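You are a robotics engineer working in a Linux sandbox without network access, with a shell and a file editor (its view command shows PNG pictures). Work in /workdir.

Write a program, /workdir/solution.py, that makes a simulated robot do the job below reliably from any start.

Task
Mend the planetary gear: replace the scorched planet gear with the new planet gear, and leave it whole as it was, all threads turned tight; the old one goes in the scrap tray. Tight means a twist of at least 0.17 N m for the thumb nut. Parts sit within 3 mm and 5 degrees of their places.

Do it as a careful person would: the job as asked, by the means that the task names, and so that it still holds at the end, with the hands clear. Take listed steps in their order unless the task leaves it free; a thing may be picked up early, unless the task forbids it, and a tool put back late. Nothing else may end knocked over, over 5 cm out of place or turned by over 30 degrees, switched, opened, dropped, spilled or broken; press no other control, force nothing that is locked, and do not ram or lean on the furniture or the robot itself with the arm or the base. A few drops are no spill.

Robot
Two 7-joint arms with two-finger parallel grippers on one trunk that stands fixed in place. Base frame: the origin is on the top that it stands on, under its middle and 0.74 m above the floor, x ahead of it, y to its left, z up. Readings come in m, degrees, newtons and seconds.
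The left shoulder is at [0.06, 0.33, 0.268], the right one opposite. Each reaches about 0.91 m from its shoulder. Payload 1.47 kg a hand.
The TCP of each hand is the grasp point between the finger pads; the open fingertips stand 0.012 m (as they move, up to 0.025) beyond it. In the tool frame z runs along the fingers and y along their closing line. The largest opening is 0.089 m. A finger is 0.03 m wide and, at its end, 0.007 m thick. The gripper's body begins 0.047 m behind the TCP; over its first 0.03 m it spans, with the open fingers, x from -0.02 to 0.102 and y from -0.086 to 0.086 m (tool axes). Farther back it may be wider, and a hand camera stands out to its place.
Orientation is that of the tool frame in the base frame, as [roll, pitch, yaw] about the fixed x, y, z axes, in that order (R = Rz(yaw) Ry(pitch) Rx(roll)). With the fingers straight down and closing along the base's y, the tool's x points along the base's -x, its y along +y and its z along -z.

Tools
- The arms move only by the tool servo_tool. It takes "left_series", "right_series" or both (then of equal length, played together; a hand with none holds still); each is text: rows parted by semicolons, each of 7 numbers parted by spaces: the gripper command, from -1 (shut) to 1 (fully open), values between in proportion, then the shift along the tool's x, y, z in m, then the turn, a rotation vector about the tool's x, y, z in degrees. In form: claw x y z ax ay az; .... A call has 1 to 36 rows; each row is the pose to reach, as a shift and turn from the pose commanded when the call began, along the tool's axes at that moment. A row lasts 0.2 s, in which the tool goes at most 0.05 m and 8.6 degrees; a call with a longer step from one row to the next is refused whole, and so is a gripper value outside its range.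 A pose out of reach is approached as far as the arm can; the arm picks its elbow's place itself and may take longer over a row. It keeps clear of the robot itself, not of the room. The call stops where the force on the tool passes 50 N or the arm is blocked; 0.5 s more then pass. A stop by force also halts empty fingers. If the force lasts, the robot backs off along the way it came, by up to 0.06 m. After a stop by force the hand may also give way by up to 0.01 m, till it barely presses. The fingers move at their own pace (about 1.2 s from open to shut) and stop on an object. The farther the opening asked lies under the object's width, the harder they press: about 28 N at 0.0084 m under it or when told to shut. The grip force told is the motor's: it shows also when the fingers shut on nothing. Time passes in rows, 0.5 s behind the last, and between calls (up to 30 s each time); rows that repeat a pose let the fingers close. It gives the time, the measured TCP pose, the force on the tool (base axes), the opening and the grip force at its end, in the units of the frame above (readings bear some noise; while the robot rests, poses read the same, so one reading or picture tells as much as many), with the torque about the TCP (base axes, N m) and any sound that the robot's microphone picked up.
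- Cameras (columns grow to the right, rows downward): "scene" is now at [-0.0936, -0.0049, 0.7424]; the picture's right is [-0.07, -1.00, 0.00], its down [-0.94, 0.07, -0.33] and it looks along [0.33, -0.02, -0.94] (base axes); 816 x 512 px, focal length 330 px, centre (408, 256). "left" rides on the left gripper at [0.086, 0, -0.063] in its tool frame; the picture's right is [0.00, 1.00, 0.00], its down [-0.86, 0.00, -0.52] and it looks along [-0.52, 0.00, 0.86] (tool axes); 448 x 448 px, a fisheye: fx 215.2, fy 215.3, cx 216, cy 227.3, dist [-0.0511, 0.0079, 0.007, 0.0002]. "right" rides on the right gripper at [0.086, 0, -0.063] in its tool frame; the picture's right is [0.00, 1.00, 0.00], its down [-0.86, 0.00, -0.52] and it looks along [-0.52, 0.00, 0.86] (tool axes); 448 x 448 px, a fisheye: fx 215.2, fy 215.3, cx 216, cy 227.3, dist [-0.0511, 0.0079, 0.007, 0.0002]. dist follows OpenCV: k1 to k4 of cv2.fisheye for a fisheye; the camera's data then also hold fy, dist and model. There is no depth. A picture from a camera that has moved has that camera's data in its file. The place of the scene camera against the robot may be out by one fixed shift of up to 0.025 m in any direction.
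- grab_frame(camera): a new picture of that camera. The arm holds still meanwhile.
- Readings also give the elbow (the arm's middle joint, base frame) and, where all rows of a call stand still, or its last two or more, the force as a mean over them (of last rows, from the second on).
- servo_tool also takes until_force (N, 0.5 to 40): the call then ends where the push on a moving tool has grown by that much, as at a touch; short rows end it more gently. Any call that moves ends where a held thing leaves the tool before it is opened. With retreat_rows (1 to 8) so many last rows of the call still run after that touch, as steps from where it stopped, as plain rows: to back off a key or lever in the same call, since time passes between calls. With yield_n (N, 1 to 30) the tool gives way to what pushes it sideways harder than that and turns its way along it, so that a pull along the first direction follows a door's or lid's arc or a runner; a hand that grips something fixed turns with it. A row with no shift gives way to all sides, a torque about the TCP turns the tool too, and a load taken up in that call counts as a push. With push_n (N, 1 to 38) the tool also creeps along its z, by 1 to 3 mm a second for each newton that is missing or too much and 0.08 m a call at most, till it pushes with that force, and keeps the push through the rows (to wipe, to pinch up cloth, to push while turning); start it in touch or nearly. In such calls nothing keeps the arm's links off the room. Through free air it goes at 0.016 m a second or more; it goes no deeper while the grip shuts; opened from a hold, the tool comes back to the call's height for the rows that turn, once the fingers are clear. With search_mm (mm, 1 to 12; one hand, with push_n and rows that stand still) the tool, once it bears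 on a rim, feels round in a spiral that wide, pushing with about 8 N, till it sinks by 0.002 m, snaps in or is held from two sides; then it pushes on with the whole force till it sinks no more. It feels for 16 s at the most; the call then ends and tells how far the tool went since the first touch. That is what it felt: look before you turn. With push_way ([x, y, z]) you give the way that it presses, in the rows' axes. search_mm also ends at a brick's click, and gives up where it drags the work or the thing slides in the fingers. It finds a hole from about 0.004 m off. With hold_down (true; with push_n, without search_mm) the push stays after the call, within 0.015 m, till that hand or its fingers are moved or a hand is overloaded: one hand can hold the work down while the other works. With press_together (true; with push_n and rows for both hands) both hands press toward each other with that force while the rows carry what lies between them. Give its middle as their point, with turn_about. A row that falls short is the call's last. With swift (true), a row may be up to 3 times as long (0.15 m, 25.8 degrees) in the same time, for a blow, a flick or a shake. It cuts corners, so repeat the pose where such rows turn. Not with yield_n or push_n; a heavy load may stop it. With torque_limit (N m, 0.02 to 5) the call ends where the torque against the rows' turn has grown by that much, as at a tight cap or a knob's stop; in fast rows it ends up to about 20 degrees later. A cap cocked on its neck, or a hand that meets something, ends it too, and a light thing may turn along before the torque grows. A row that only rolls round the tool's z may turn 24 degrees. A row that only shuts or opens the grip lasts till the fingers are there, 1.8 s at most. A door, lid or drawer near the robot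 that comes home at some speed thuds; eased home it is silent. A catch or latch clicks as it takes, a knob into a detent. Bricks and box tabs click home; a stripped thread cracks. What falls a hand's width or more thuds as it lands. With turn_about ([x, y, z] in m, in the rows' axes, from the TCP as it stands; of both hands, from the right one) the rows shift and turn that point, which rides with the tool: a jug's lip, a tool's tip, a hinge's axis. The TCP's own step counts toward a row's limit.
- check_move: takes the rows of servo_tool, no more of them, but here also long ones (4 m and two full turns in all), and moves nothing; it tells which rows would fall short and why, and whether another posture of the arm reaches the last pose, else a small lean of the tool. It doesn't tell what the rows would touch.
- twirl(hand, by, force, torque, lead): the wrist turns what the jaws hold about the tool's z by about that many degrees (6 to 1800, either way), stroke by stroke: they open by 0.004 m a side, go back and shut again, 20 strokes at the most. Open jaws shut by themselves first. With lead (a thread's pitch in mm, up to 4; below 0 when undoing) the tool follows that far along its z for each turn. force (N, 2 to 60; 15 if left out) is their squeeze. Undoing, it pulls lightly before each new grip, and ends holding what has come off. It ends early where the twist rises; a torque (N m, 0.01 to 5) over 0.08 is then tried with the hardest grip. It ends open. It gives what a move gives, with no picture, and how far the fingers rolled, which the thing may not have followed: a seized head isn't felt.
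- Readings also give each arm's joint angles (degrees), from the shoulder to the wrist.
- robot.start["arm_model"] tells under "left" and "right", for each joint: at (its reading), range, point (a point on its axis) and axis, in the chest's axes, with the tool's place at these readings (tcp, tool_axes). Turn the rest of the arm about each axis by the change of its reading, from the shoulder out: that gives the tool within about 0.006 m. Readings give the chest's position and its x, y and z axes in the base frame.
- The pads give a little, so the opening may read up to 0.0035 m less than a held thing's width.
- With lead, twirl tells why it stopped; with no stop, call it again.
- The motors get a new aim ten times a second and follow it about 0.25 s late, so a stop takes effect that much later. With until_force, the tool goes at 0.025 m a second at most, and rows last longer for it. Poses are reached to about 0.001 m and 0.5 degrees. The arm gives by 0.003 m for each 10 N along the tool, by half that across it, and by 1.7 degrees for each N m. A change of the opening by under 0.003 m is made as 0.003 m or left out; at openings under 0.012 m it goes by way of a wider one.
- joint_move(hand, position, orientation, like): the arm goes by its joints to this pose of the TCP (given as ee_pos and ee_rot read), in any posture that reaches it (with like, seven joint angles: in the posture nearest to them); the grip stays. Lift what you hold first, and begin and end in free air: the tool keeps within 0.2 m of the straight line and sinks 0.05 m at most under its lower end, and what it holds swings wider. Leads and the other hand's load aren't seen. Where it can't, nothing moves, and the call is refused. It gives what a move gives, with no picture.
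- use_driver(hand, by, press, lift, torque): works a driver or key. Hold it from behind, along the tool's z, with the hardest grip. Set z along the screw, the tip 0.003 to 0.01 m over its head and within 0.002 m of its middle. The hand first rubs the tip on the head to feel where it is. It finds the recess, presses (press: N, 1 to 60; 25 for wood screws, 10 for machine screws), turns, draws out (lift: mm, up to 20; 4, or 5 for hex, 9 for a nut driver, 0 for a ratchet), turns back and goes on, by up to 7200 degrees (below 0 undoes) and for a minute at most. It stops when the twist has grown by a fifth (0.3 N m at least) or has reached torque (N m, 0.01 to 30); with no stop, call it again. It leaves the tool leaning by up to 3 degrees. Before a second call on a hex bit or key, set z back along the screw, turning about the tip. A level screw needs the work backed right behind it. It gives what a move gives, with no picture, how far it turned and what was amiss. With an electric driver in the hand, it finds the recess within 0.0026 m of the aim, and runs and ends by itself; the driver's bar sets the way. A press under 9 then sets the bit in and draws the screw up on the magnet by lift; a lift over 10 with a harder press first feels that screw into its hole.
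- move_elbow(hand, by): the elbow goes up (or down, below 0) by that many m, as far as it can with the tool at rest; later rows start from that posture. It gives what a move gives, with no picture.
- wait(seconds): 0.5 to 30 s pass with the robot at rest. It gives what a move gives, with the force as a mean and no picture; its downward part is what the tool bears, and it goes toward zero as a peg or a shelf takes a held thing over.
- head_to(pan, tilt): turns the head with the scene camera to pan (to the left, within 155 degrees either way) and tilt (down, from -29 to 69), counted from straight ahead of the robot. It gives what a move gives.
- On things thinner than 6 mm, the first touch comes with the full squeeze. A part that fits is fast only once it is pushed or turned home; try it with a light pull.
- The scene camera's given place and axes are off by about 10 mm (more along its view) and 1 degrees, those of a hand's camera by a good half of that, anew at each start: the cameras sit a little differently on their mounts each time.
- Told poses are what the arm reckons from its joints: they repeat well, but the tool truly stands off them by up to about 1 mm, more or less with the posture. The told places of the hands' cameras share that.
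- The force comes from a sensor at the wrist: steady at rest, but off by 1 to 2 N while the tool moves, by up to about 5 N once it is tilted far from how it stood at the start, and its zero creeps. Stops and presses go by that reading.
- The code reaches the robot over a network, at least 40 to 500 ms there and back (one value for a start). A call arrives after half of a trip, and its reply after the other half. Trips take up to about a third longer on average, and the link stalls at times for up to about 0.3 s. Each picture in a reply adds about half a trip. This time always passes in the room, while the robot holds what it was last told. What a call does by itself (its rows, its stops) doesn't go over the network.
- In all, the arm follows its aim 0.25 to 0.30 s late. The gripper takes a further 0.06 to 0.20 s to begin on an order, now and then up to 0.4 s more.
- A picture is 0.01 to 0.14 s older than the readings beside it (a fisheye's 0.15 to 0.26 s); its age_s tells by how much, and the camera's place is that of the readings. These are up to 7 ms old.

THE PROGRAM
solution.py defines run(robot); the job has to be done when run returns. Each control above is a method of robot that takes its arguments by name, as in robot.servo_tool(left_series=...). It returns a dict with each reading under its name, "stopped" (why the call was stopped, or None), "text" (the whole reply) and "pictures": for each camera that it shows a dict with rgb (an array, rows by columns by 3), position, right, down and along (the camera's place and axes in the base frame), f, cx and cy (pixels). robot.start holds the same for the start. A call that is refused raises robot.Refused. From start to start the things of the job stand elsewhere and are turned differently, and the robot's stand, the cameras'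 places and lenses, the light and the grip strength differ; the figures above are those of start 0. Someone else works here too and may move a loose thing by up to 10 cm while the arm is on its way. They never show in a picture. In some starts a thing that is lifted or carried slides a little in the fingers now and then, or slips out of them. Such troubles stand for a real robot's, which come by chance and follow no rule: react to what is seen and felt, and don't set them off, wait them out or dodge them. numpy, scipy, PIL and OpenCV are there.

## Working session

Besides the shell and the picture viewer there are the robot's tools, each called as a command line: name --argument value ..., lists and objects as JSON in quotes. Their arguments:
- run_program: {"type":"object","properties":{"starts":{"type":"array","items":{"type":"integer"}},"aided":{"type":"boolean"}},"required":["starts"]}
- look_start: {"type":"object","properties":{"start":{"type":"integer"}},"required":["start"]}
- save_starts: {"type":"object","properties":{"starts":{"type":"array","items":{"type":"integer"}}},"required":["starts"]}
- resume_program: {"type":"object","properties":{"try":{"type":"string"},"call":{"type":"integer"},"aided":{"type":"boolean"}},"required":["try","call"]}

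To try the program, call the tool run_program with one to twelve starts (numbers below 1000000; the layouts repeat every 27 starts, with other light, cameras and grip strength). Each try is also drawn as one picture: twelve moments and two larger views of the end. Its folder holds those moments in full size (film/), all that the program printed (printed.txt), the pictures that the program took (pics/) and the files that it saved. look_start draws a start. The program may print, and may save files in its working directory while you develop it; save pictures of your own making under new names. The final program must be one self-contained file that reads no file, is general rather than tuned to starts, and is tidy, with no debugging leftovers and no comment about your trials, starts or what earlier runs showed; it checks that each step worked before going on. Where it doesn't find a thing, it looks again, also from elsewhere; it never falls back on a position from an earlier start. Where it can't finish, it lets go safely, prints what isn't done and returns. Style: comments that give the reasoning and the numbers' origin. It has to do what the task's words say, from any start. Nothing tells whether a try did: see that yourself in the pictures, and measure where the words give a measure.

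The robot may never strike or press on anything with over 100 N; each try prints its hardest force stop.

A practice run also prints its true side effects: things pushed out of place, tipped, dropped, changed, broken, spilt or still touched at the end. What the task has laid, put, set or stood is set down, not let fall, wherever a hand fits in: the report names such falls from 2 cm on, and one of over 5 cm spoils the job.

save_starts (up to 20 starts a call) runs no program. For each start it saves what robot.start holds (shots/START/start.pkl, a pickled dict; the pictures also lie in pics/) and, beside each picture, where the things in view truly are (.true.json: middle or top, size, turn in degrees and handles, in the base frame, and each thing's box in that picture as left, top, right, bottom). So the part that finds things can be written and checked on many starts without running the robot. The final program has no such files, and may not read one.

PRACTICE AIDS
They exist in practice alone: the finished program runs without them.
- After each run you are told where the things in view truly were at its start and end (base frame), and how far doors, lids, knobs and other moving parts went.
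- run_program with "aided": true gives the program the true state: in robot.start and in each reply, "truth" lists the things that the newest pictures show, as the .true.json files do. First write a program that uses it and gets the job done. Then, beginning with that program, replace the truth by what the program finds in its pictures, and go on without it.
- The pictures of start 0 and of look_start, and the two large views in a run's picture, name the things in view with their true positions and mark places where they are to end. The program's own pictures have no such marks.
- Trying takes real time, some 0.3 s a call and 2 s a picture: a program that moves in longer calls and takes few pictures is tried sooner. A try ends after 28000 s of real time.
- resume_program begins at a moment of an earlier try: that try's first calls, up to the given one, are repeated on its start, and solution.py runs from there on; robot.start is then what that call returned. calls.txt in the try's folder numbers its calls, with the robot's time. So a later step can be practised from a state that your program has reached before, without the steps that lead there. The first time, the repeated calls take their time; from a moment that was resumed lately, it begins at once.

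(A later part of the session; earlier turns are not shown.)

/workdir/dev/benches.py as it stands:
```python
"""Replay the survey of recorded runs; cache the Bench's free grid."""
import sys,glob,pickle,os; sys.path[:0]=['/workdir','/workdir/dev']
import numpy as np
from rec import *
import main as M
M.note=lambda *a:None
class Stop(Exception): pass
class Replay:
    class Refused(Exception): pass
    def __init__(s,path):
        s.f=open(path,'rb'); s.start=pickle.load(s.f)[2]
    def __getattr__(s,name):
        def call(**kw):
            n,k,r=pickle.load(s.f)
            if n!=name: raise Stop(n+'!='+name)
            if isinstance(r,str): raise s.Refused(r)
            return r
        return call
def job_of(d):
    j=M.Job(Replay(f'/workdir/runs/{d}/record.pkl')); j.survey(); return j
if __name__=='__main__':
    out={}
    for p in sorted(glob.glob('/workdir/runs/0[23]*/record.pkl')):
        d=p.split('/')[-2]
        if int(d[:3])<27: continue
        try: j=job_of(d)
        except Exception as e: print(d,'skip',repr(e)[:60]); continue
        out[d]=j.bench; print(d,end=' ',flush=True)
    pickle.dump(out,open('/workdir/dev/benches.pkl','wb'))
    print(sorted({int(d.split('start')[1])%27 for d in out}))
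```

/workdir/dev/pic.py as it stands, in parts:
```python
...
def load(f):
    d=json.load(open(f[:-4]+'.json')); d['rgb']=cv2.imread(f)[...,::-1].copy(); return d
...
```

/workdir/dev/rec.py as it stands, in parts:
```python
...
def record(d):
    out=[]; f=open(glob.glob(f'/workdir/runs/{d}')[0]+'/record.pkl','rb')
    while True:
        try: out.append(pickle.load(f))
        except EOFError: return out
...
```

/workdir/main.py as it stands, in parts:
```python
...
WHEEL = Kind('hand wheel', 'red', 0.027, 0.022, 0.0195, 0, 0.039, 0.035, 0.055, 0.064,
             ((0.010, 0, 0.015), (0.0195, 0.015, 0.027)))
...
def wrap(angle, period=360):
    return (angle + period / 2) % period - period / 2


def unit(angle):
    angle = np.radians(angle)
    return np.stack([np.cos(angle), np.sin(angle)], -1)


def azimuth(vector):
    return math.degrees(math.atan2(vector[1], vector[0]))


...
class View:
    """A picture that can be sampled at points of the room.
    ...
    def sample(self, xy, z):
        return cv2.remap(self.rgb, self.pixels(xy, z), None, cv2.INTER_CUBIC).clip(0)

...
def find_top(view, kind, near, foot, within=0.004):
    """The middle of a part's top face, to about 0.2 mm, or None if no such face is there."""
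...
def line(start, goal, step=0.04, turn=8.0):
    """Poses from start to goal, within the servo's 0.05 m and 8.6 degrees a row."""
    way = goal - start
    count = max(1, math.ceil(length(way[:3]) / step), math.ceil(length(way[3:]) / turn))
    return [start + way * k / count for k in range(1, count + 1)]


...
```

```bash
cd /workdir && cat src/b_vision.py; cat src/z_dev.py
```

```text
# ---------------------------------------------------------------------------------- seeing

class View:
    """A picture that can be sampled at points of the room.

    mount corrects the told camera: a shift and a rotation vector, both in its own axes.
    mat is the mat's hue in this camera. Colours count from it, which cancels the colour cast.
    """

    def __init__(self, picture, mount=np.zeros(6), mat=None):
        self.picture, self.mat = picture, mat
        self.rgb = picture['rgb'].astype(np.float32)
        self.told_place = np.array(picture['position'], float)
        self.told_axes = np.array([picture[k] for k in ('right', 'down', 'along')], float).T
        self.place, self.axes = self.mounted(mount)
        # A fisheye's corners are black.
        self.clear = ndimage.minimum_filter(cv2.blur(self.rgb.max(-1), (5, 5)), 5) > 7

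    def mounted(self, mount):
        return (self.told_place + self.told_axes @ mount[:3],
                self.told_axes @ Rotation.from_rotvec(mount[3:6]).as_matrix())

    def rays(self, xy, z):
        """Directions to the points, in the camera's axes."""
        z = np.broadcast_to(z, xy.shape[:-1])[..., None]
        return (np.concatenate([xy, z], -1) - self.place) @ self.axes

    def pixels(self, xy, z):
        ray, picture = self.rays(xy, z), self.picture
        if picture.get('model') == 'fisheye':
            off = length(ray[..., :2]) + 1e-12
            angle = np.arctan2(off, ray[..., 2])
            scale = angle * np.polyval([*picture['dist'][::-1], 1], angle ** 2) / off
        else:
            scale = 1 / np.maximum(ray[..., 2], 1e-3)
        focal = [picture['f'], picture.get('fy', picture['f'])]
        return (ray[..., :2] * scale[..., None] * focal + [picture['cx'], picture['cy']]).astype(np.float32)

    def cast(self, points, z):
        """Where the camera's rays through these points meet the level z."""
        rays = points - self.place
        return self.place[:2] + rays[..., :2] * (z - self.place[2]) / rays[..., 2:]

    def hide(self, points):
        """Count what lies behind the hull of these points as unseen."""
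        hull = cv2.convexHull(self.pixels(points[:, :2], points[:, 2])).round().astype(np.int32)
        self.clear &= cv2.fillConvexPoly(np.ones(self.clear.shape, np.uint8), hull, 0) > 0

    def sample(self, xy, z):
        return cv2.remap(self.rgb, self.pixels(xy, z), None, cv2.INTER_CUBIC).clip(0)

    def sees(self, xy, z):
        return cv2.remap(self.clear.astype(np.uint8), self.pixels(xy, z), None, cv2.INTER_NEAREST) > 0

    def learn_mat(self, centre):
        """Take the commonest hue round the gear's base plate (0.09 to its sides) for the mat's."""
        xy = grid(centre, 0.19, 0.003)
        hues = hue(self.sample(xy, 0))[self.sees(xy, 0) & (length(xy - centre) > 0.12)]
        guesses = hues[::len(hues) // 200 + 1]
        near = length(guesses[:, None] - hues) < 0.05
        self.mat = hues[near[near.sum(1).argmax()]].mean(0)

    def mat_level(self):
        """How bright the mat is over the whole picture."""
        rgb = cv2.resize(self.rgb, None, fx=0.25, fy=0.25, interpolation=cv2.INTER_AREA)
        mat = length(hue(rgb) - self.mat) < 0.12
        return np.median(rgb[..., 1][mat]) if mat.any() else rgb.mean()

    def masks(self, xy, z):
        """What the points of a patch look like.

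        Counted from the green mat, whose own hue scatters by 0.04, anything grey lies at about
        (0.24, 0.15), the brown planet at (0.7, -0.25), and red at 0.7 or more with blue above 0.
        The black nuts are glossy, and may outshine the mat where they catch the light.
        """
        rgb, seen = cv2.GaussianBlur(self.sample(xy, z), (0, 0), 0.7), self.sees(xy, z)
        tint = hue(rgb) - self.mat
        red, blue = tint[..., 0], tint[..., 1]
        mat = seen & (length(tint) < 0.12)
        light = rgb[..., 1] / (np.median(rgb[..., 1][mat]) if mat.mean() > 0.1 else self.mat_level())
        grey = ~mat & (length(tint - [0.24, 0.15]) < 0.22)
        return {'seen': seen, 'mat': mat, 'steel': grey & (light > 0.7), 'white': grey & (light > 0.95),
                'black': grey & (light < 1.4), 'shade': light < 0.6,
                'red': (red > 0.55) & (blue > 0),
                'brown': (red > 0.45) & (red < 1.1) & (blue < 0) & (blue > -0.7)}


def hue(rgb):
    """Red and blue against green, as logarithms; the 8 grey levels tame the grain of dark places."""
    level = np.log(rgb + 8)
    return level[..., [0, 2]] - level[..., [1]]


def blueness(rgb):
    return rgb[..., 2] - rgb[..., 0]


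def redness(rgb):
    return rgb[..., 0] - rgb[..., 1]


def darkness(rgb):
    return -rgb.mean(-1)


def stencil(outline, band):
    """A kernel that gives the mean inside an outline less the mean in a band round it.

    outline holds each point's distance from it, below 0 inside.
    """
    inside, round_it = outline < 0, (outline > band[0]) & (outline < band[1])
    return inside / inside.sum() - round_it / round_it.sum()


def correlate(image, kernel):
    return cv2.filter2D(image.astype(np.float32), -1, kernel.astype(np.float32), borderType=cv2.BORDER_CONSTANT)


def edge_points(view, centre, z, radius, slack, signal, angles):
    """Where signal falls most steeply outward, along spokes; and how steeply."""
    step, margin = 0.0002, 10
    reach = round(slack / step) + margin
    radii = radius + np.arange(-reach, reach + 1) * step
    spokes = unit(angles)
    profile = signal(view.sample(centre + spokes[:, None] * radii[:, None], z))
    fall = -ndimage.gaussian_filter1d(profile, 2.5, axis=1, order=1)
    rows, peak = np.arange(len(spokes)), fall[:, margin:-margin].argmax(1) + margin
    before, top, after = (fall[rows, peak + k] for k in (-1, 0, 1))
    between = np.clip(0.5 * (after - before) / (2 * top - before - after + 1e-9), -1, 1)
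    return centre + spokes * (radii[peak] + step * between)[:, None], top


def fit_circle(view, centre, z, radius, signal, angles=np.arange(0, 360, 6), any_size=True):
    """Centre, radius and scatter of a round edge that lies within 2 mm of the guess."""
    design = np.c_[unit(angles), np.full(len(angles), any_size)]
    for slack in (0.002, 0.0014, 0.001):
        points, steep = edge_points(view, centre, z, radius, slack, signal, angles)
        beyond, miss = length(points - centre) - radius, np.zeros(len(angles))
        for _ in range(5):
            weight = np.clip(steep / (np.median(steep) + 1e-9), 0.01, 1) / np.hypot(1, miss / 0.0003)
            fit = np.linalg.lstsq(design * weight[:, None], beyond * weight, rcond=None)[0]
            miss = beyond - design @ fit
        centre, radius = centre + fit[:2], max(radius + fit[2], 0.002)
    return centre, radius, np.median(abs(miss))


def phase(values, angles, order):
    """Azimuth of one of `order` evenly spaced peaks, and their strength against the values' spread."""
    wave = np.mean((values - values.mean()) * np.exp(1j * order * np.radians(angles)))
    return np.degrees(np.angle(wave)) / order, abs(wave) / (values.std() + 1e-9)


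def round_trip(view, centre, z, radii):
    """The azimuths at which a ring is in sight, and its colour there."""
    angles = np.arange(0, 360, 0.5)
    xy = centre + unit(angles)[:, None] * np.linspace(*radii, 6)[:, None]
    seen = view.sees(xy, z).all(1)
    return angles[seen], view.sample(xy, z).mean(1)[seen]


def find_ring(view, near, within):
    """Centre and apparent radius of the blue ring gear, or None."""
    step = 0.001 if within < 0.1 else 0.002
    xy = grid(near, within + 0.1, step)
    rgb = view.sample(xy, RING_TOP)
    blue = blueness(rgb) / (rgb.mean(-1) + 20)
    # The ring is bluer than the band round it by about half its brightness; half of that will do.
    radii, best = length(grid((0, 0), 0.095, step)), (0.25, None)
    # An uncalibrated camera's height is out by up to 7 %, and the ring's size with it.
    for radius in RING_RADIUS + np.arange(-0.006, 0.007, 0.003):
        score = correlate(blue, stencil(np.where(radii < radius - 0.007, 1, radii - radius), (0.002, 0.008)))
        score[length(xy - near) > within] = 0
        if score.max() > best[0]:
            best = score.max(), (xy.reshape(-1, 2)[score.argmax()], radius)
    note('margin', 'ring', best[0], best[1] is not None)
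    return best[1]


def fit_mount(pictures, near):
    """The hand camera's mount and the ring's centre, from pictures of the ring at varied poses."""
    fit = np.array([0, 0, 0, 0, 0, 0, *near, RING_RADIUS])
    angles = np.arange(0, 360, 2)
    for first in (True, False, False):
        sightings = []
        for picture in pictures:
            view = View(picture, fit[:6])
            ring = find_ring(view, near, 0.03) if first else (fit[6:8], fit[8])
            if ring is None:
                continue
            points, steep = edge_points(view, ring[0], RING_TOP, ring[1], 0.003 if first else 0.0015,
                                        blueness, angles)
            # Where the ring's outer wall faces the camera, it would be taken for the top's edge.
            sheer = ((view.place[:2] - points) * unit(angles)).sum(1) < 0
            sightings.append((view, view.rays(points[sheer & (steep > 0.5 * np.percentile(steep, 70))], RING_TOP)))
        if len(sightings) < 5:
            raise Trouble('the hand camera does not see the ring gear')

        def misses(guess):
            parts = []
            for view, rays in sightings:
                place, axes = view.mounted(guess)
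                rays = rays @ axes.T
                points = place[:2] + rays[:, :2] * (RING_TOP - place[2]) / rays[:, 2:]
                parts.append((length(points - guess[6:8]) - guess[8]) / 0.0003)
            # The told spread of the mount keeps the fit from wandering where pictures say little.
            return np.concatenate(parts + [guess[:3] / 0.003, guess[3:6] / 0.005,
                                           (guess[8:] - RING_RADIUS) / 0.00005])

        fit = least_squares(misses, fit, loss='soft_l1', x_scale='jac').x
    note('margin', 'mount', np.median(abs(misses(fit))), len(sightings))
    if np.median(abs(misses(fit))) > 1.5:
        raise Trouble('the pictures of the ring gear do not agree')
    return fit[:6], fit[6:8]


def find_top(view, kind, near, foot, within=0.004):
    """The middle of a part's top face, to about 0.2 mm, or None if no such face is there."""
    z = foot + kind.height
    if kind.bore:
        step = 0.0004
        xy = grid(near, within + kind.bore + 0.004, step)
        kernel = stencil(length(grid((0, 0), kind.bore + 0.003, step)) - kind.bore, (0.0005, 0.003))
        score = correlate(-np.log(view.sample(xy, z).mean(-1) + 8), kernel)
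        score[length(xy - near) > within] = 0
        note('margin', 'bore', score.max(), kind.name)
        if score.max() < 0.12:  # even a nut's bore is darker than its face by more than that share
            return None
        centre, radius, scatter = fit_circle(view, xy.reshape(-1, 2)[score.argmax()], z, kind.bore, darkness)
        note('margin', 'circle', 1000 * (radius - kind.bore), 1000 * scatter, kind.name)
        fits = -0.0006 < radius - kind.bore < 0.001 and scatter < 0.0003  # blur widens a dark spot
    else:
        # The wheel's outline is the top of its wall on the far side and the bottom on the near side,
        # save where the hub peeps out. It takes both, as the red tray may lie behind one of them.
        sides = np.arange(-152, 153, 4)
        angles, z = azimuth(near - view.place[:2]) + sides, z - np.where(abs(sides) < 90, 0.0008, 0.0128)
        guesses = grid(near, within, 0.001).reshape(-1, 1, 2)
        inner, outer = (redness(view.sample(guesses + unit(angles) * (kind.radius + k), z)) for k in (-0.001, 0.001))
        best = (inner - outer).clip(0).mean(1).argmax()
        clear = (inner - outer)[best] > 12  # grey levels; the outline gives 25 to 75
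        note('margin', 'rim', clear.mean())
        if clear.mean() < 0.3:
            return None
        centre, _, scatter = fit_circle(view, guesses[best, 0], z[clear, None], kind.radius, redness, angles[clear],
                                        any_size=False)
        note('margin', 'circle', 0, 1000 * scatter, kind.name)
        fits = scatter < 0.0008  # its flutes alone make up to half of that
    return centre if fits else None


def find_turn(view, kind, centre, foot):
    """Azimuth of a planet's tooth or of a carrier's arm; 0 for a round part; None if they lack."""
    if kind in (NEW, OLD):
        angles, rgb = round_trip(view, centre, foot + TOOTH_TOP, (0.0215, 0.024))
        # Three teeth must be in sight, and a pure wave would have a strength of 0.71.
        turn, strength = phase(rgb[:, 0], angles, TEETH) if len(angles) > 120 else (0, 0)
        note('margin', 'teeth', float(strength), len(angles))
        return turn if strength > 0.25 else None
    if kind is not CARRIER:
        return 0.0
    # The carrier mirrors its surroundings, so its colour says little. But the colour jumps
    # across an arm's edge and not just inside it: three lines are traced, 2.4 mm apart.
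    turns, z, lines = np.arange(0, 360, 0.5), foot + kind.waist, []
    for half in ARM_HALF + np.array([-0.0036, -0.0012, 0.0012]):
        side = np.c_[np.linspace(0.02, 0.044, 9), np.full(9, half)]
        line = np.r_[side, side * [1, -1], [STUD_RADIUS, 0] + half * unit(np.arange(-80, 81, 20))]
        lines.append(centre + np.array([turned(line, turn) for turn in turns]))
    inside, across = length(np.diff([np.log(view.sample(xy, z) + 8) for xy in lines], axis=0)).clip(0, 0.3) / 0.3
    seen = view.sees(lines[2], z).reshape(3, len(turns) // 3, -1)
    score = ((across - inside).reshape(seen.shape) * seen).sum((0, 2)) / (seen.sum((0, 2)) + 3)
    score = ndimage.gaussian_filter1d(score, 2, mode='wrap')
    note('margin', 'arms', float(score.max()))
    return turns[score.argmax()] if score.max() > 0.22 else None


def outline(kind, xy, turn):
    """Distance from a part's widest outline, below 0 inside."""
    if kind is not CARRIER:
        return length(xy) - kind.radius
    arms = [turned(xy, -turn - 120 * k) for k in range(3)]
    return np.min([np.hypot(a[..., 0] - a[..., 0].clip(0, STUD_RADIUS), a[..., 1]) for a in arms], 0) - ARM_HALF


def find_shapes(view, kind, near, within, foot=0.0):
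    """Places that show a part's colour in its outline, the likeliest first."""
    step = 0.002
    xy = grid(near, within + kind.radius + 0.03, step)
    masks = view.masks(xy, foot + kind.waist)
    patch = grid((0, 0), kind.radius + 0.02, step)
    # The band begins 5 mm out, as the part's wall and hub reach beyond the outline when seen aslant.
    score = np.max([correlate(masks[kind.colour] & masks['seen'], stencil(outline(kind, patch, turn), (0.005, 0.016)))
                    for turn in (range(0, 120, 8) if kind is CARRIER else [0])], 0)
    score = cv2.GaussianBlur(score, (0, 0), 1)
    # Mat all round tells a part from a picture of one in the leaflet.
    band = (length(patch) > kind.radius + 0.005) & (length(patch) < kind.radius + 0.02)
    on_mat = correlate(masks['mat'], band / band.sum())
    # About half the outline must be filled; less of the carrier's, which mirrors the mat.
    peaks = ((score == ndimage.maximum_filter(score, 11)) & (score > (0.33 if kind is CARRIER else 0.45))
             & (on_mat > 0.3) & (length(xy - near) < within))
    note('margin', 'shape', kind.name, np.c_[score[peaks], on_mat[peaks]][np.argsort(-(score + on_mat)[peaks])][:2])
    return list(xy[peaks][np.argsort(-(score + on_mat)[peaks])])


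def ring_share(view, colour, centre, z, radii):
    xy = centre + unit(np.arange(0, 360, 10))[:, None] * np.linspace(*radii, 4)[:, None]
    return view.masks(xy, z)[colour].mean()


def shows_face(view, bore, foot):
    """Whether a nut's wide top face lies round this dark spot."""
    return ring_share(view, 'black', bore, foot + NUT.height, (0.007, 0.01)) >= 0.8


def find_loose(view, kind, near, within, foot=0.0):
    """Middle and turn of each part of a kind that stands upright in view, the nearest first."""
    found = []
    for place in find_shapes(view, kind, near, within, foot):
        centre = find_top(view, kind, place, foot, 0.006)
        if centre is None:
            continue
        # A nut on its head shows a bore as well, but no wide face round it.
        if kind is NUT and not shows_face(view, centre, foot):
            continue
        # A corner of the tray looks round as well, but has red on a quarter of its sides or more.
        if kind is WHEEL and ring_share(view, 'red', centre, foot + kind.waist, (0.026, 0.034)) > 0.18:
            continue
        if (turn := find_turn(view, kind, centre, foot)) is not None:
            found.append((centre, turn))
    return sorted(found, key=lambda part: length(part[0] - near))


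def drum(centres, radius, *levels):
    """Corners of the prism round the circles about these centres."""
    rim = radius * unit(np.arange(0, 360, 20 * len(centres)))
    return np.array([(*xy, z) for z in levels for centre in centres for xy in centre + rim])


@functools.lru_cache
def solid(kind):
    """The corners of a part's convex pieces, counted from its middle."""
    pieces = [drum([0], *piece) for piece in kind.stack]
    if kind is CARRIER:
        pieces += [drum([0, STUD_RADIUS * unit(angle)], ARM_HALF, 0, kind.waist) for angle in (0, 120, 240)]
    return np.array(pieces) - [0, 0, kind.height / 2]


def attitudes(kind, step):
    """The ways a part may lie. On the mat a nut rests on its foot, foot and head, side or head."""
    tilts = {NUT: (0, 64, 90, 180), CARRIER: range(0, 91, step)}.get(kind, range(0, 181, step))
    return [Rotation.from_euler('ZYZ', [way, tilt, spin - way], degrees=True).as_matrix() for tilt in tilts
            for way in np.linspace(0, 360, 1 + int(360 / step * math.sin(math.radians(tilt))), endpoint=False)
            for spin in (range(0, 120, 15) if kind is CARRIER else [0])]


def match_solid(views, kind, near, reach, guesses, barred, on_mat=False, alone=False):
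    """Score, middle and attitude of the best match of a part's outlines to its colour, and the share filled.

    alone asks for other colours round the outline, or a big patch of the colour would win. Without it
    the bore's dark mouth counts as well, as outlines say little about the tilt.
    """
    spacing, step = max(reach / 20, min(reach / 4, 0.002)), max(reach / 25, kind.radius / 20)
    rise = 0 if kind is NUT else min(reach, 0.038)
    spots = grid(near, reach, spacing)
    places = np.concatenate([np.dstack([spots, np.full(spots.shape[:2], z)])
                             for z in near[2] + np.arange(-rise, rise + spacing / 2, spacing)])
    xy, half = grid(near, kind.radius + 0.02 + 1.5 * reach, step), round((kind.radius + 0.016) / step)

    def shadow(view, pieces):
        image = np.zeros((2 * half + 1,) * 2, np.uint8)
        for piece in (view.cast(near + pieces, near[2]) - near[:2]) / step + half:
            cv2.fillConvexPoly(image, cv2.convexHull((8 * piece[:, ::-1]).astype(np.int32)), 1, shift=3)
        return image

    sights = []
    for view in views:
        masks = view.masks(xy, near[2])
        # Low down, a nut's wall mirrors the mat and looks like any shadow, so shade counts neither way.
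        # Nor does grey on the open mat, where it may be the white planet's bore or its shaded side.
        unsure = masks['shade'] & (kind is NUT) | masks['black'] & (kind is NEW and on_mat)
        colour = np.where(masks[kind.colour], 1., unsure - 1.) * masks['seen']
        cells = ((view.cast(places, near[2]) - xy[0, 0]) / step)[..., ::-1].astype(np.float32)
        sights.append((view, colour, np.log(view.sample(xy, near[2]).mean(-1) + 8), cells))
    pieces, off_limits, best = solid(kind), barred(places), (-np.inf, near, guesses[0], -1)
    # On the mat things come to rest as low as they can, so each mm of height costs 0.8 % of the outline.
    height = 8 * on_mat * places[..., 2] * len(views) * math.pi * (max(kind.stack)[0] / step) ** 2
    for axes in guesses:
        points, fill, bore, area = pieces @ axes.T, 0, 0, 0
        for view, colour, brightness, cells in sights:
            shape = shadow(view, points)
            kernel, area = shape.astype(np.float32), area + shape.sum()
            if alone:
                band = ndimage.binary_dilation(shape, iterations=round(0.009 / step)) & ~ndimage.binary_dilation(shape)
                kernel -= band * (shape.sum() / band.sum())
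            elif kind.bore:
                level = np.sign(axes[:, 2] @ (view.place - near)) * kind.height / 2
                mouth, face = (shadow(view, [drum([0], radius, level) @ axes.T])
                               for radius in (kind.bore, kind.bore + 0.0035))
                contrast = correlate(brightness, (face - mouth) / max((face - mouth).sum(), 1) - mouth / mouth.sum())
                bore += 6 * mouth.sum() * cv2.remap(contrast.clip(max=0.7), cells, None, cv2.INTER_LINEAR)
            fill += cv2.remap(correlate(colour, kernel), cells, None, cv2.INTER_LINEAR)
        score = np.where(off_limits | (places[..., 2] + points[..., 2].min() < -0.002), -np.inf, fill + bore - height)
        if score.max() > best[0]:
            best = score.max(), places.reshape(-1, 3)[score.argmax()], axes, fill.flat[score.argmax()] / area
    return best


def refine_lie(views, kind, rough, guesses, barred, on_mat):
    """The best match near a rough one, in ever finer steps."""
    match = match_solid(views, kind, rough, 0.012, guesses, barred, on_mat)
    for step in (10, 5):
        tips = (0,) if kind is NUT else (-step, 0, step)
        guesses = [Rotation.from_rotvec(by, degrees=True).as_matrix() @ match[2]
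                   for by in itertools.product(tips, tips, (-step, 0, step))]
        match = match_solid(views, kind, match[1], 0.004, guesses, barred, on_mat)
    return match


def find_lying(views, kind, near, barred, off_plate):
    """Middle and axes of a part that lies anyhow within 0.08 m, to 3 mm and 10 degrees, or None."""
    start, duds = np.r_[near, kind.height / 2 if kind is NUT else 0.048], []

    def ruled_out(places):
        return np.any([barred(places)] + [length(places[..., :2] - dud) < 0.025 for dud in duds], 0)

    for _ in range(3):
        _, rough, _, contrast = match_solid(views, kind, start, 0.08, attitudes(kind, 30), ruled_out, alone=True)
        if contrast < 0.5:
            break
        on_mat = off_plate(rough)
        # A part on its head is much like one on its foot, so both are worked out in full.
        ways_up = [[axes for axes in attitudes(kind, 20) if (axes[2, 2] > -0.1) == up] for up in (True, False)]
        lies = [refine_lie(views, kind, rough, guesses, barred, on_mat) for guesses in ways_up if guesses]
        note('ratio', on_mat, lies[-1][0] / lies[0][0], lies[0][2][2, 2], lies[-1][2][2, 2])
        # Parts are carried upright and mostly land so, which settles a near tie.
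        _, middle, axes, fill = lies[-1] if lies[-1][0] > 1.04 * lies[0][0] else lies[0]
        contrast = match_solid(views, kind, middle, 0.002, [axes], barred, alone=True)[3]
        note('lying', kind.name, middle, axes[:, 2], contrast, fill)
        # A perfect outline has a contrast of 2, and the corner of a big patch 0.75. The carrier mirrors the mat.
        # A planet down in the gear is shaded, which leaves it a fill of some 0.25.
        if contrast > (0.73 if kind is CARRIER else 0.9) and fill > (0.1 if kind is NEW else 0.3):
            return middle, axes
        duds.append(rough[:2])
    return None


def find_tray(view, near, within):
    """Middle and turn of the red tray, or None. What the hand or the old planet hides counts neither way."""
    step = 0.003
    xy = grid(near, within + 0.1, step)
    # Seen aslant, only the tray's own outline is red both at the rim's height and at the foot's.
    rim, foot = view.masks(xy, TRAY_RIM), view.masks(xy, 0.002)
    seen = rim['seen'] & foot['seen'] & ~rim['brown'] & ~foot['brown']
    red = seen & rim['red'] & foot['red']
    patch, best = grid((0, 0), 0.095, step), (0.65, None)
    for turn in range(0, 180, 4):
        kernel = stencil((abs(turned(patch, -turn)) - TRAY_HALF).max(-1), (0.001, 0.014))
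        inside, round_it = (correlate(red, part) / (correlate(seen, part) + 0.02)
                            for part in (kernel.clip(0), -kernel.clip(max=0)))
        score = (inside - round_it) * (correlate(seen, kernel.clip(0)) > 0.3) * (length(xy - near) < within)
        if score.max() > best[0]:
            best = score.max(), (xy.reshape(-1, 2)[score.argmax()], turn)
    note('margin', 'tray', best[0], best[1] is not None)
    return best[1]


def find_studs(views, centre):
    """Azimuths of the three studs, from the nuts on them; that of the scorched planet comes first."""
    angles = np.arange(0, 360, 1.0)
    # A nut's bore is a dark spot that stays on the studs' circle, at the nut's height, in every view.
    spot = 0
    for view in views:
        for radius, sign in ((0.0015, -1), (0.0055, 1)):
            points = centre + STUD_RADIUS * unit(angles)[:, None] + radius * unit(np.arange(0, 360, 30))
            spot = spot + sign * np.log(view.sample(points, NUT.seat + NUT.height).mean(-1) + 8).mean(1)
    studs = spot.reshape(3, -1).sum(0).argmax() + np.array([0., 120, 240])
    offsets = [wrap(azimuth(top - centre) - stud) for view in views for stud in studs
               if (top := find_top(view, NUT, centre + STUD_RADIUS * unit(stud), NUT.seat, 0.002)) is not None]
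    note('margin', 'offsets', len(offsets), len(views))
    if len(offsets) < len(views):
        raise Trouble('the thumb nuts are not to be seen')
    studs += np.median(offsets)
    brown = []
    for stud in studs:
        xy = grid(centre + STUD_RADIUS * unit(stud), 0.02, 0.001)
        brown.append(np.mean([view.masks(xy, OLD.seat + TOOTH_TOP)['brown'].mean() for view in views]))
    note('margin', 'brown', max(brown), np.median(brown))
    # Carrier and nut hide most of a planet, so a small share of brown has to do.
    if max(brown) < 0.08 or max(brown) < 2 * np.median(brown):
        raise Trouble('no planet looks scorched')
    return wrap(np.roll(studs, -np.argmax(brown)))


def meshing_turn(view, centre, stud):
    """Azimuth that a tooth of the planet on this stud must have to stand in a gap of the ring."""
    angles, rgb = round_trip(view, centre, RING_TOP, (RING_PITCH_RADIUS - 0.0015, RING_PITCH_RADIUS + 0.0015))
    gap = phase(-blueness(rgb), angles, RING_TEETH)[0]
    return stud + (gap - stud) * RING_TEETH / TEETH




# ======== development recorder (not part of the final program)
import pickle, traceback
_LOG = open('log.txt', 'w', buffering=1)
_STATE = {'t': 0, 'n': 0, 'pic': 0}


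def _fmt(v):
    if isinstance(v, np.ndarray):
        return '[' + ' '.join('%.4f' % x if abs(x) < 0.5 else '%.2f' % x if abs(x) < 1 else '%.1f' % x for x in v.ravel()) + ']'
    if isinstance(v, (np.floating, float)):
        return '%.4f' % v
    if isinstance(v, (tuple, list)):
        return '(' + ', '.join(_fmt(x) for x in v) + ')'
    return str(v)[:160]


def note(*a):
    if a[0] == 'margin':
        import sys
        f, who = sys._getframe(1), []
        while f and len(who) < 6: who.append(f.f_code.co_name); f = f.f_back
        a += ('@' + next((w for w in who if w in ('stand_over', 'park', 'hover', 'pick_up', 'take_off', 'sits', 'find_studs', 'search', 'take_stock', 'fit_carrier', 'fit_planet', 'lie_in', 'in_tray', 'scrap', 'retrieve', 'calibrate')), who[1]),)
    print('%4.0fs c%d p%d' % (_STATE['t'], _STATE['n'], _STATE['pic']), *map(_fmt, a), file=_LOG)


class _Recorder:
    def __init__(self, robot):
        self._robot, self.start, self.Refused = robot, robot.start, robot.Refused
        self._file = open('record.pkl', 'wb')
        pickle.dump(('start', {}, dict(robot.start)), self._file)

    def __getattr__(self, name):
        def call(**kw):
            _STATE['n'] += 1
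            try:
                r = getattr(self._robot, name)(**kw)
            except self._robot.Refused as e:
                note('REFUSED', name, str(e))
                pickle.dump((name, kw, str(e)), self._file)
                raise
            _STATE['t'] = r.get('t', _STATE['t'])
            _STATE['pic'] += name == 'grab_frame'
            pickle.dump((name, kw, dict(r)), self._file)
            self._file.flush()
            st = r.get('stopped')
            if st and 'until_force' not in kw:
                note('STOPPED', name, st)
            sound = [l for l in r['text'].split('\n') if 'sound' in l.lower() or 'hear' in l.lower()]
            if sound:
                note('SOUND', sound)
            return r
        return call


_run = run


def run(robot):
    try:
        _run(_Recorder(robot))
        note('END')
    except Exception as e:
        note('CRASH', repr(e))
        traceback.print_exc(file=_LOG)
        print('CRASH', repr(e)[:200])
```

```bash
cd /workdir && ls runs/051_start124/pics/*.png | tail -14; python - <<'E'
import cv2,glob,numpy as np
fs=sorted(glob.glob('runs/051_start124/pics/*_left.png')+glob.glob('runs/051_start124/pics/*_right.png'))
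sel=[f for f in fs if f.split('/')[-1][:3] in('061','075','087')]+fs[-5:]
ims=[]
for f in sel:
    im=cv2.imread(f)[60:330,90:350]
    im=cv2.resize(im,None,fx=1.5,fy=1.5,interpolation=cv2.INTER_CUBIC)
    cv2.putText(im,f.split('/')[-1],(5,20),0,0.6,(0,255,255),2); ims.append(im)
cv2.imwrite('/tmp/w.png',np.vstack([np.hstack(ims[:4]),np.hstack(ims[4:8])]))
E
python - <<'E'
import json,glob
f=sorted(glob.glob('/workdir/shots/*/pics/*scene*.true.json'))[:1] or sorted(glob.glob('/workdir/shots/*/*scene*.true.json'))[:1]
print(f)
d=json.load(open(f[0]))
for t in (d if isinstance(d,list) else d.get('things',d)):
    print(t)
E
```

```text
runs/051_start124/pics/605_right.png
runs/051_start124/pics/611_right.png
runs/051_start124/pics/617_right.png
runs/051_start124/pics/666_right.png
runs/051_start124/pics/671_right.png
runs/051_start124/pics/675_right.png
runs/051_start124/pics/680_right.png
runs/051_start124/pics/687_right.png
runs/051_start124/pics/735_right.png
runs/051_start124/pics/739_right.png
runs/051_start124/pics/743_right.png
runs/051_start124/pics/748_right.png
runs/051_start124/pics/755_right.png
runs/051_start124/pics/767_right.png
['/workdir/shots/0/pics/000_scene.true.json']
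{'name': 'ring gear', 'centre': [0.145, -0.035, 0.022], 'size': [0.157, 0.158, 0.016], 'yaw': -180.0, 'tilt': 0, 'foot_top_z': [0.014, 0.03], 'box': [382, 222, 450, 289]}
{'name': 'planet gear', 'centre': [0.1, -0.035, 0.026], 'size': [0.05, 0.049, 0.024], 'yaw': -170.0, 'tilt': 0, 'foot_top_z': [0.014, 0.038], 'box': [407, 264, 428, 284]}
{'name': 'planet gear', 'centre': [0.168, -0.074, 0.026], 'size': [0.05, 0.049, 0.024], 'yaw': -50.0, 'tilt': 0, 'foot_top_z': [0.014, 0.038], 'box': [423, 236, 442, 256]}
{'name': 'planet gear', 'centre': [0.268, 0.085, 0.012], 'size': [0.05, 0.049, 0.024], 'yaw': 5.0, 'tilt': 0, 'foot_top_z': [0.0, 0.024], 'box': [354, 203, 375, 223]}
{'name': 'sun gear', 'centre': [0.145, -0.035, 0.045], 'size': [0.05, 0.049, 0.062], 'yaw': -180.0, 'tilt': 0, 'foot_top_z': [0.014, 0.076], 'box': [405, 252, 427, 264]}
{'name': 'planet carrier', 'centre': [0.134, -0.035, 0.049], 'size': [0.1, 0.09, 0.02], 'yaw': 90.0, 'tilt': 0, 'foot_top_z': [0.039, 0.059], 'box': [394, 239, 437, 276]}
{'name': 'thumb nut', 'centre': [0.1, -0.035, 0.056], 'size': [0.023, 0.023, 0.022], 'yaw': 90.0, 'tilt': 0, 'foot_top_z': [0.045, 0.067], 'box': [412, 263, 423, 275]}
{'name': 'thumb nut', 'centre': [0.167, -0.074, 0.056], 'size': [0.023, 0.023, 0.022], 'yaw': 90.0, 'tilt': 0, 'foot_top_z': [0.045, 0.067], 'box': [428, 233, 438, 245]}
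{'name': 'thumb nut', 'centre': [0.168, 0.004, 0.056], 'size': [0.023, 0.023, 0.022], 'yaw': 90.0, 'tilt': 0, 'foot_top_z': [0.045, 0.067], 'box': [393, 235, 404, 247]}
{'name': 'hand wheel', 'centre': [0.145, -0.035, 0.078], 'size': [0.039, 0.039, 0.027], 'yaw': -180.0, 'tilt': 0, 'foot_top_z': [0.064, 0.091], 'box': [407, 237, 426, 256]}
{'name': 'scorched planet gear', 'centre': [0.167, 0.004, 0.026], 'size': [0.05, 0.049, 0.024], 'yaw': 70.0, 'tilt': 0, 'foot_top_z': [0.014, 0.038], 'box': [388, 237, 408, 258]}
{'name': 'scrap', 'top': [0.22, 0.24, 0.004], 'size': [0.114, 0.089], 'yaw': 90.0}
{'name': 'scrap tray', 'centre': [0.22, 0.24, 0.012], 'size': [0.12, 0.095, 0.024], 'yaw': 90.0, 'tilt': 0, 'foot_top_z': [0.0, 0.024], 'box': [273, 213, 326, 254]}
```

View /tmp/w.png

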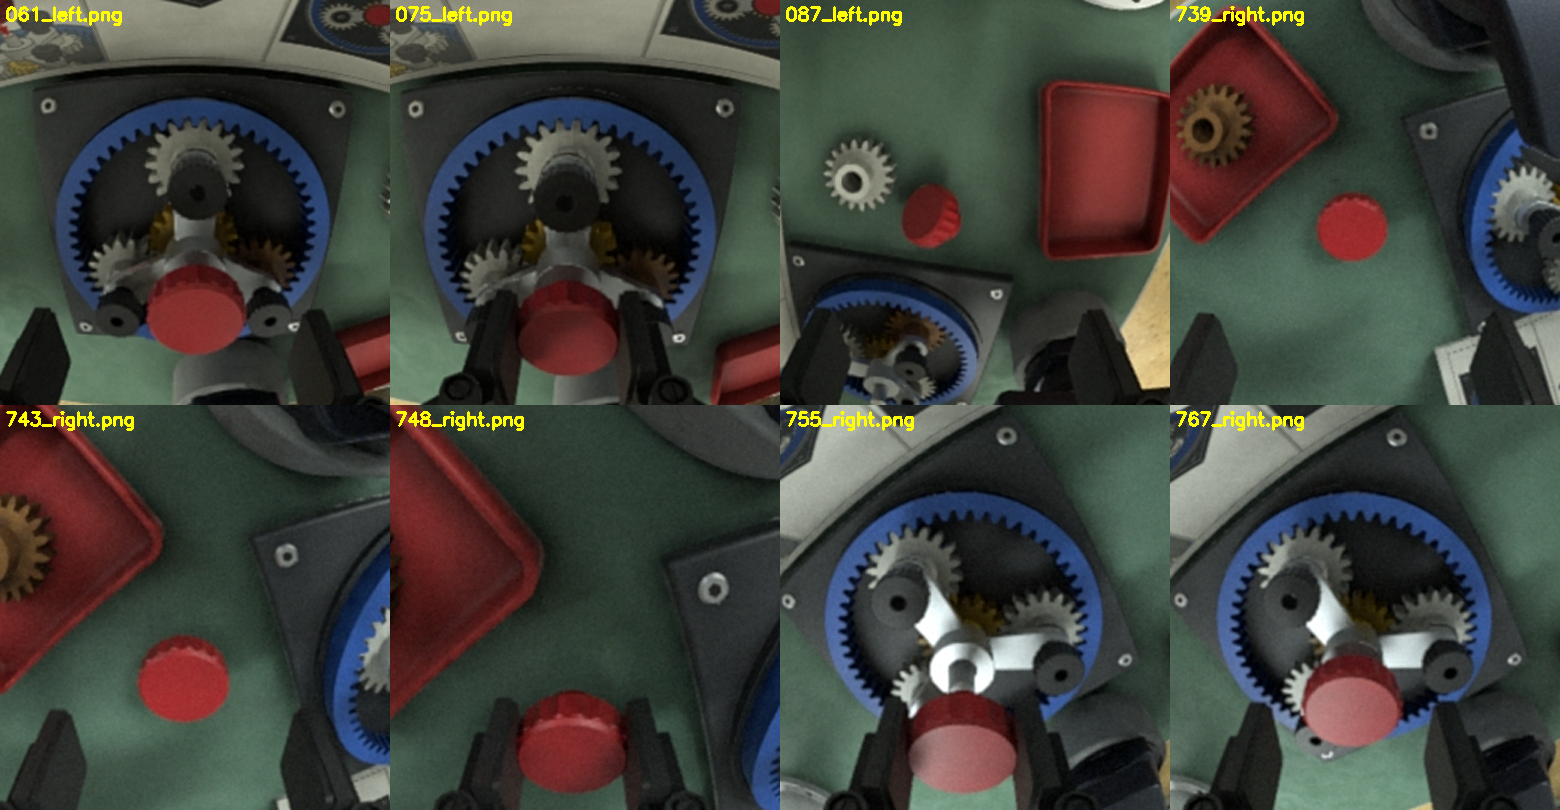

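```bash
cd /workdir && cat dev/rec.py dev/wheels.py | head -80; ls runs/*/record.pkl | wc -l; python - <<'E'
import glob,pickle
n=0
for f in sorted(glob.glob('/workdir/runs/*/record.pkl')):
    with open(f,'rb') as h:
        try: a=pickle.load(h)
        except Exception as e: continue
    if 'truth' in a[2]: print(f.split('/')[-2],end=' ')
E
nproc
```

```text
import pickle,sys,glob,numpy as np,cv2
sys.path[:0]=['/workdir','/workdir/dev']
from v0 import save
np.set_printoptions(linewidth=200,suppress=True,precision=2)
def record(d):
    out=[]; f=open(glob.glob(f'/workdir/runs/{d}')[0]+'/record.pkl','rb')
    while True:
        try: out.append(pickle.load(f))
        except EOFError: return out
def pictures(rec):
    """1-based list of (picture, last reading, truth, call number)"""
    out=[None]; last=rec[0][2]
    for n,(name,kw,r) in enumerate(rec):
        if isinstance(r,dict) and 'left_ee_pos' in r: last=r
        if name=='grab_frame': out.append((r['pictures'][kw['camera']],last,r.get('truth'),n,kw['camera']))
    return out
"""Collect (view, near, foot, who) for every wheel sighting of recorded runs."""
import sys,re; sys.path[:0]=['/workdir','/workdir/dev']
from benches import *
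from main import *
def other(j,d,P,cam):
    arm=[a for a in j.arms if a.hand==cam][0]
    if arm.centre is None:
        pics=[]
        for pic,last,_,n,c in [p for p in P[1:] if p[4]==cam][:11]:
            arm.reply=last; at=arm.pose(); pics.append(dict(pic,position=at[:3]+tool_axes(at)@arm.lens))
        arm.mount,arm.centre=fit_mount(pics,j.bench.centre); v=View(pics[0],arm.mount); v.learn_mat(arm.centre); arm.mat=v.mat
    return arm
out=[]
for d in sys.argv[1:]:
    d=d.rstrip('/').split('/')[-1]
    try: j=job_of(d)
    except Exception as e: print(d,'skip',e); continue
    P=pictures(record(d)); arm=j.arm; seen=set(); log=open(f'/workdir/runs/{d}/log.txt').read().split('\n')
    for l in log:
        m=re.search(r' p(\d+) margin rim \S+ @(\w+)',l)
        if not m or m[1] in seen or m[2] not in('take_off','pick_up','hover','sits','stand_over','park'): continue
        seen.add(m[1]); pic,last,_,n,cam=P[int(m[1])]
        if cam!=arm.hand:
            arm=j.arm=other(j,d,P,cam)
        arm.reply=last; at=arm.pose()
        out.append(dict(run=d,p=int(m[1]),who=m[2],pic=dict(pic,position=at[:3]+tool_axes(at)@arm.lens),mount=arm.mount,mat=arm.mat,at=at,centre=arm.centre))
    print(d,len(out),end='; ',flush=True)
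pickle.dump(out,open('/tmp/wheels.pkl','wb'))
215
016_start1 016_start17 016_start19 016_start6 018_start0 018_start1 018_start10 018_start11 018_start12 018_start2 018_start3 018_start4 018_start5 018_start7 018_start8 018_start9 019_start0 019_start18 019_start25 019_start26 019_start3 019_start5 019_start6 019_start7 020_start0 020_start11 020_start13 020_start15 020_start20 020_start24 020_start4 020_start5 020_start7 020_start8 021_start1 021_start10 021_start13 021_start14 021_start15 021_start16 021_start18 021_start2 021_start20 021_start21 021_start22 021_start3 022_start10 022_start14 022_start20 022_start22 022_start23 022_start3 023_start0 023_start13 023_start25 023_start4 024_start17 024_start24 024_start5 024_start8 025_start15 025_start24 025_start5 025_start8 026_start0 026_start13 026_start25 026_start8 028_start28 028_start31 028_start34 028_start46 031_start32 031_start37 031_start41 031_start44 031_start50 031_start62 032_start13 032_start21 032_start35 032_start47 032_start5 032_start62 033_start1 033_start13 033_start20 033_start24 033_start3 033_start8 034_start10 034_start15 034_start18 034_start21 034_start3 034_start8 046_start1 046_start10 046_start12 046_start19 046_start9 047_start1 047_start10 047_start12 047_start9 048_start1 048_start12 048_start3 048_start9 049_start12 049_start16 049_start7 049_start9 050_start1 050_start16 050_start7 050_start8 2
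```

```bash
cd /workdir && python - <<'E'
import cv2,glob,numpy as np
ims=[]
for f,(x,y) in (('075_left',(209,282)),('743_right',(213,243)),('748_right',(211,282)),('755_right',(211,285)),('767_right',(211,258)),('739_right',(212,211))):
    im=cv2.imread(f'runs/051_start124/pics/{f}.png')[y-50:y+50,x-50:x+50]
    im=np.clip(im*1.5,0,255).astype(np.uint8)
    ims.append(cv2.resize(im,None,fx=5,fy=5,interpolation=cv2.INTER_CUBIC))
cv2.imwrite('/tmp/w.png',np.vstack([np.hstack(ims[:3]),np.hstack(ims[3:])]))
E
```

```text
(no output)
```

View /tmp/w.png

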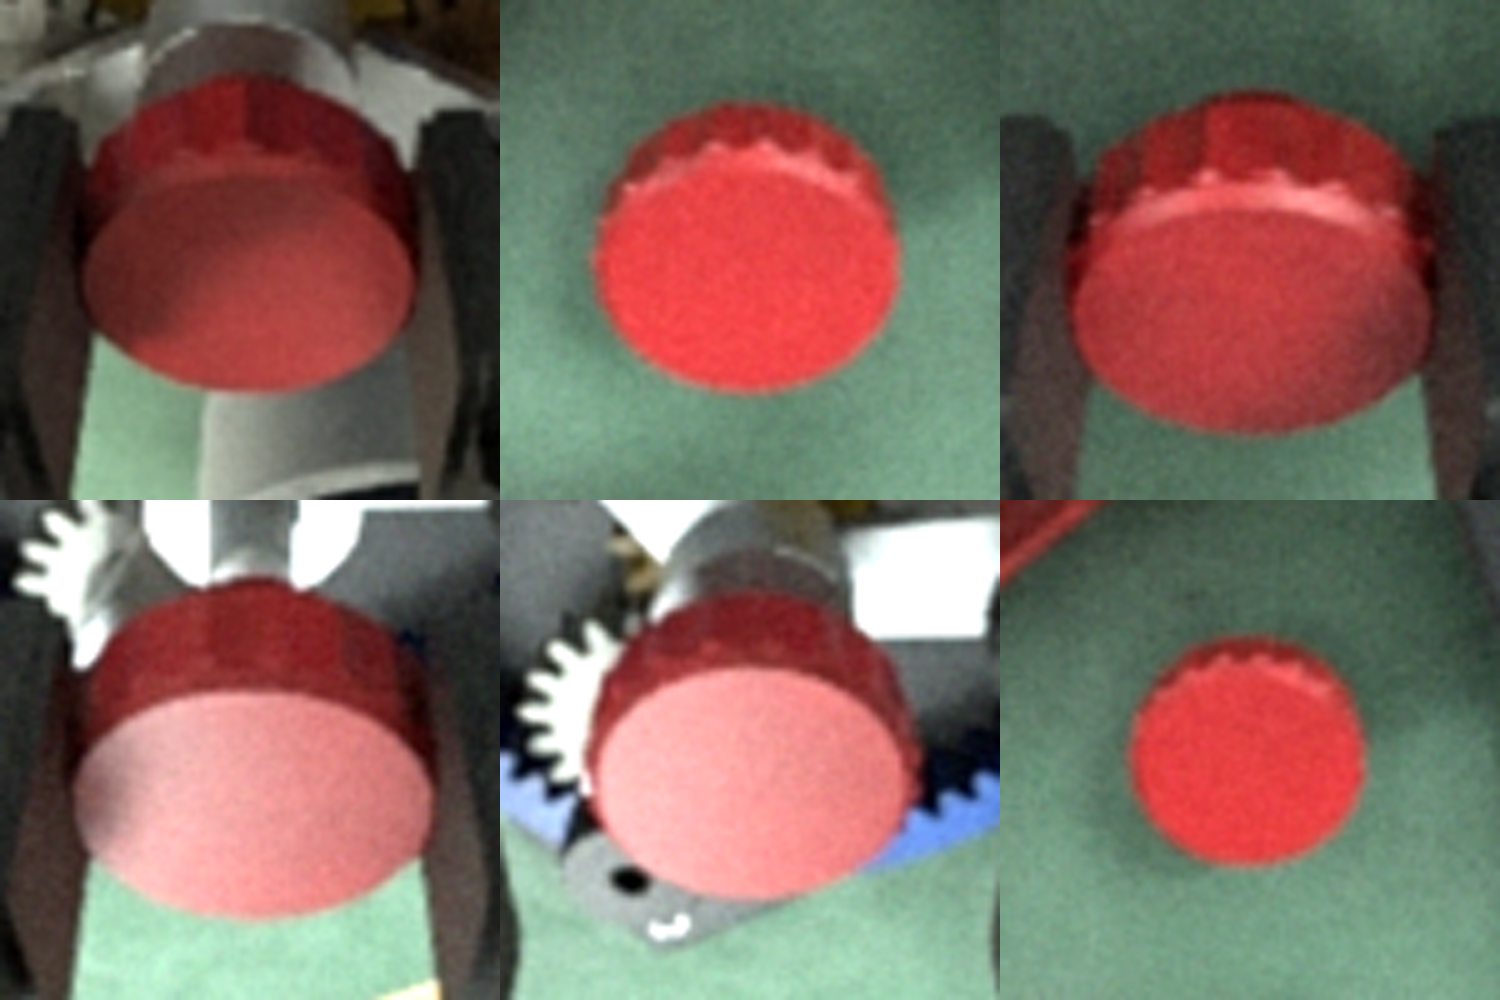

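```bash
cd /workdir && cat dev/benches.py | head -40; sed -i 's/pic,last,_,n,cam=P\[int(m\[1\])\]/pic,last,truth,n,cam=P[int(m[1])]/; s/at=at,centre=arm.centre))/at=at,centre=arm.centre,truth=[t for t in truth or [] if t["name"]=="hand wheel"]))/' dev/wheels.py && time python dev/wheels.py runs/03[1-4]_* runs/04[6-9]_* runs/050_* 2>&1 | tail -5
```

```text
"""Replay the survey of recorded runs; cache the Bench's free grid."""
import sys,glob,pickle,os; sys.path[:0]=['/workdir','/workdir/dev']
import numpy as np
from rec import *
import main as M
M.note=lambda *a:None
class Stop(Exception): pass
class Replay:
    class Refused(Exception): pass
        s.f=open(path,'rb'); s.start=pickle.load(s.f)[2]
    def __getattr__(s,name):
        def call(**kw):
            n,k,r=pickle.load(s.f)
            if n!=name: raise Stop(n+'!='+name)
            if isinstance(r,str): raise s.Refused(r)
            return r
        return call
def job_of(d):
    j=M.Job(Replay(f'/workdir/runs/{d}/record.pkl')); j.survey(); return j
if __name__=='__main__':
    out={}
    for p in sorted(glob.glob('/workdir/runs/0[23]*/record.pkl')):
        d=p.split('/')[-2]
        if int(d[:3])<27: continue
        try: j=job_of(d)
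        except Exception as e: print(d,'skip',repr(e)[:60]); continue
        out[d]=j.bench; print(d,end=' ',flush=True)
    pickle.dump(out,open('/workdir/dev/benches.pkl','wb'))
    print(sorted({int(d.split('start')[1])%27 for d in out}))
046_start1 skip head_to!=joint_move
046_start10 2; 046_start12 4; 046_start19 6; 046_start9 8; 047_start1 skip head_to!=joint_move
047_start10 10; 047_start12 12; 047_start9 14; 048_start1 skip head_to!=joint_move
048_start12 16; 048_start3 18; 048_start9 20; 049_start12 27; 049_start16 skip head_to!=joint_move
049_start7 29; 049_start9 35; 050_start1 45; 050_start16 60; 050_start7 70; 050_start8 76; 
real	3m14.120s
user	3m23.150s
sys	0m2.336s
```

```bash
cd /workdir && cat > dev/flutes.py <<'E'
import sys,pickle; sys.path[:0]=['/workdir','/workdir/dev']
import main as M; M.note=lambda *a:None
from main import *
S=pickle.load(open('/tmp/wheels.pkl','rb')); rows=[]
for s in S:
    if not s['truth']: continue
    t=s['truth'][0]
    if t['tilt']>3: continue
    v=View(s['pic'],s['mount'],s['mat']); foot=t['foot_top_z'][0]
    c=find_top(v,WHEEL,np.array(t['centre'][:2]),foot)
    if c is None: continue
    face=azimuth(v.place[:2]-c)
    a=np.arange(-70,70.1,0.5); a0=t['yaw']+90*round(wrap(face-t['yaw'])/90)*0
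    ang=face+a
    z=foot+np.arange(0.030,0.012,-0.0003)
    xy=np.broadcast_to(c+0.0192*unit(ang),(len(z),len(a),2))
    im=v.sample(xy,z[:,None]); im=np.clip(im*(150/im[20:45,:,0].mean()),0,255).astype(np.uint8)[...,::-1].copy()
    im=cv2.resize(im,None,fx=1.4,fy=1.4)
    for k in range(-40,40):
        x=wrap(t['yaw']+k*22.5-face)
        if abs(x)<70: cv2.line(im,(int((x+70)*2.8),0),(int((x+70)*2.8),5),(0,255,255))
    cv2.putText(im,f"{s['run'][2:]} {s['who']} {t['yaw']}",(2,82),0,0.35,(255,255,255))
    rows.append(im)
    g=v.sample(xy,z[:,None])[20:40,:,0].mean(0); g=g-ndimage.gaussian_filter1d(g,25)
    s['spec']=[abs(np.mean(g*np.exp(1j*n*np.radians(ang))))/g.std() for n in range(10,30)]
print(len(rows)); print(dict(zip(range(10,30),np.round(np.mean([s['spec'] for s in S if 'spec' in s],0),2))))
rows=rows[:44]; rows+=[0*rows[0]]*(-len(rows)%4)
cv2.imwrite('/tmp/w.png',np.vstack([np.hstack(rows[k:k+4]) for k in range(0,len(rows),4)]))
E
python dev/flutes.py
```

```text
76
{10: np.float64(0.15), 11: np.float64(0.18), 12: np.float64(0.16), 13: np.float64(0.18), 14: np.float64(0.22), 15: np.float64(0.22), 16: np.float64(0.27), 17: np.float64(0.36), 18: np.float64(0.38), 19: np.float64(0.31), 20: np.float64(0.2), 21: np.float64(0.15), 22: np.float64(0.11), 23: np.float64(0.06), 24: np.float64(0.08), 25: np.float64(0.06), 26: np.float64(0.06), 27: np.float64(0.07), 28: np.float64(0.04), 29: np.float64(0.06)}
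```

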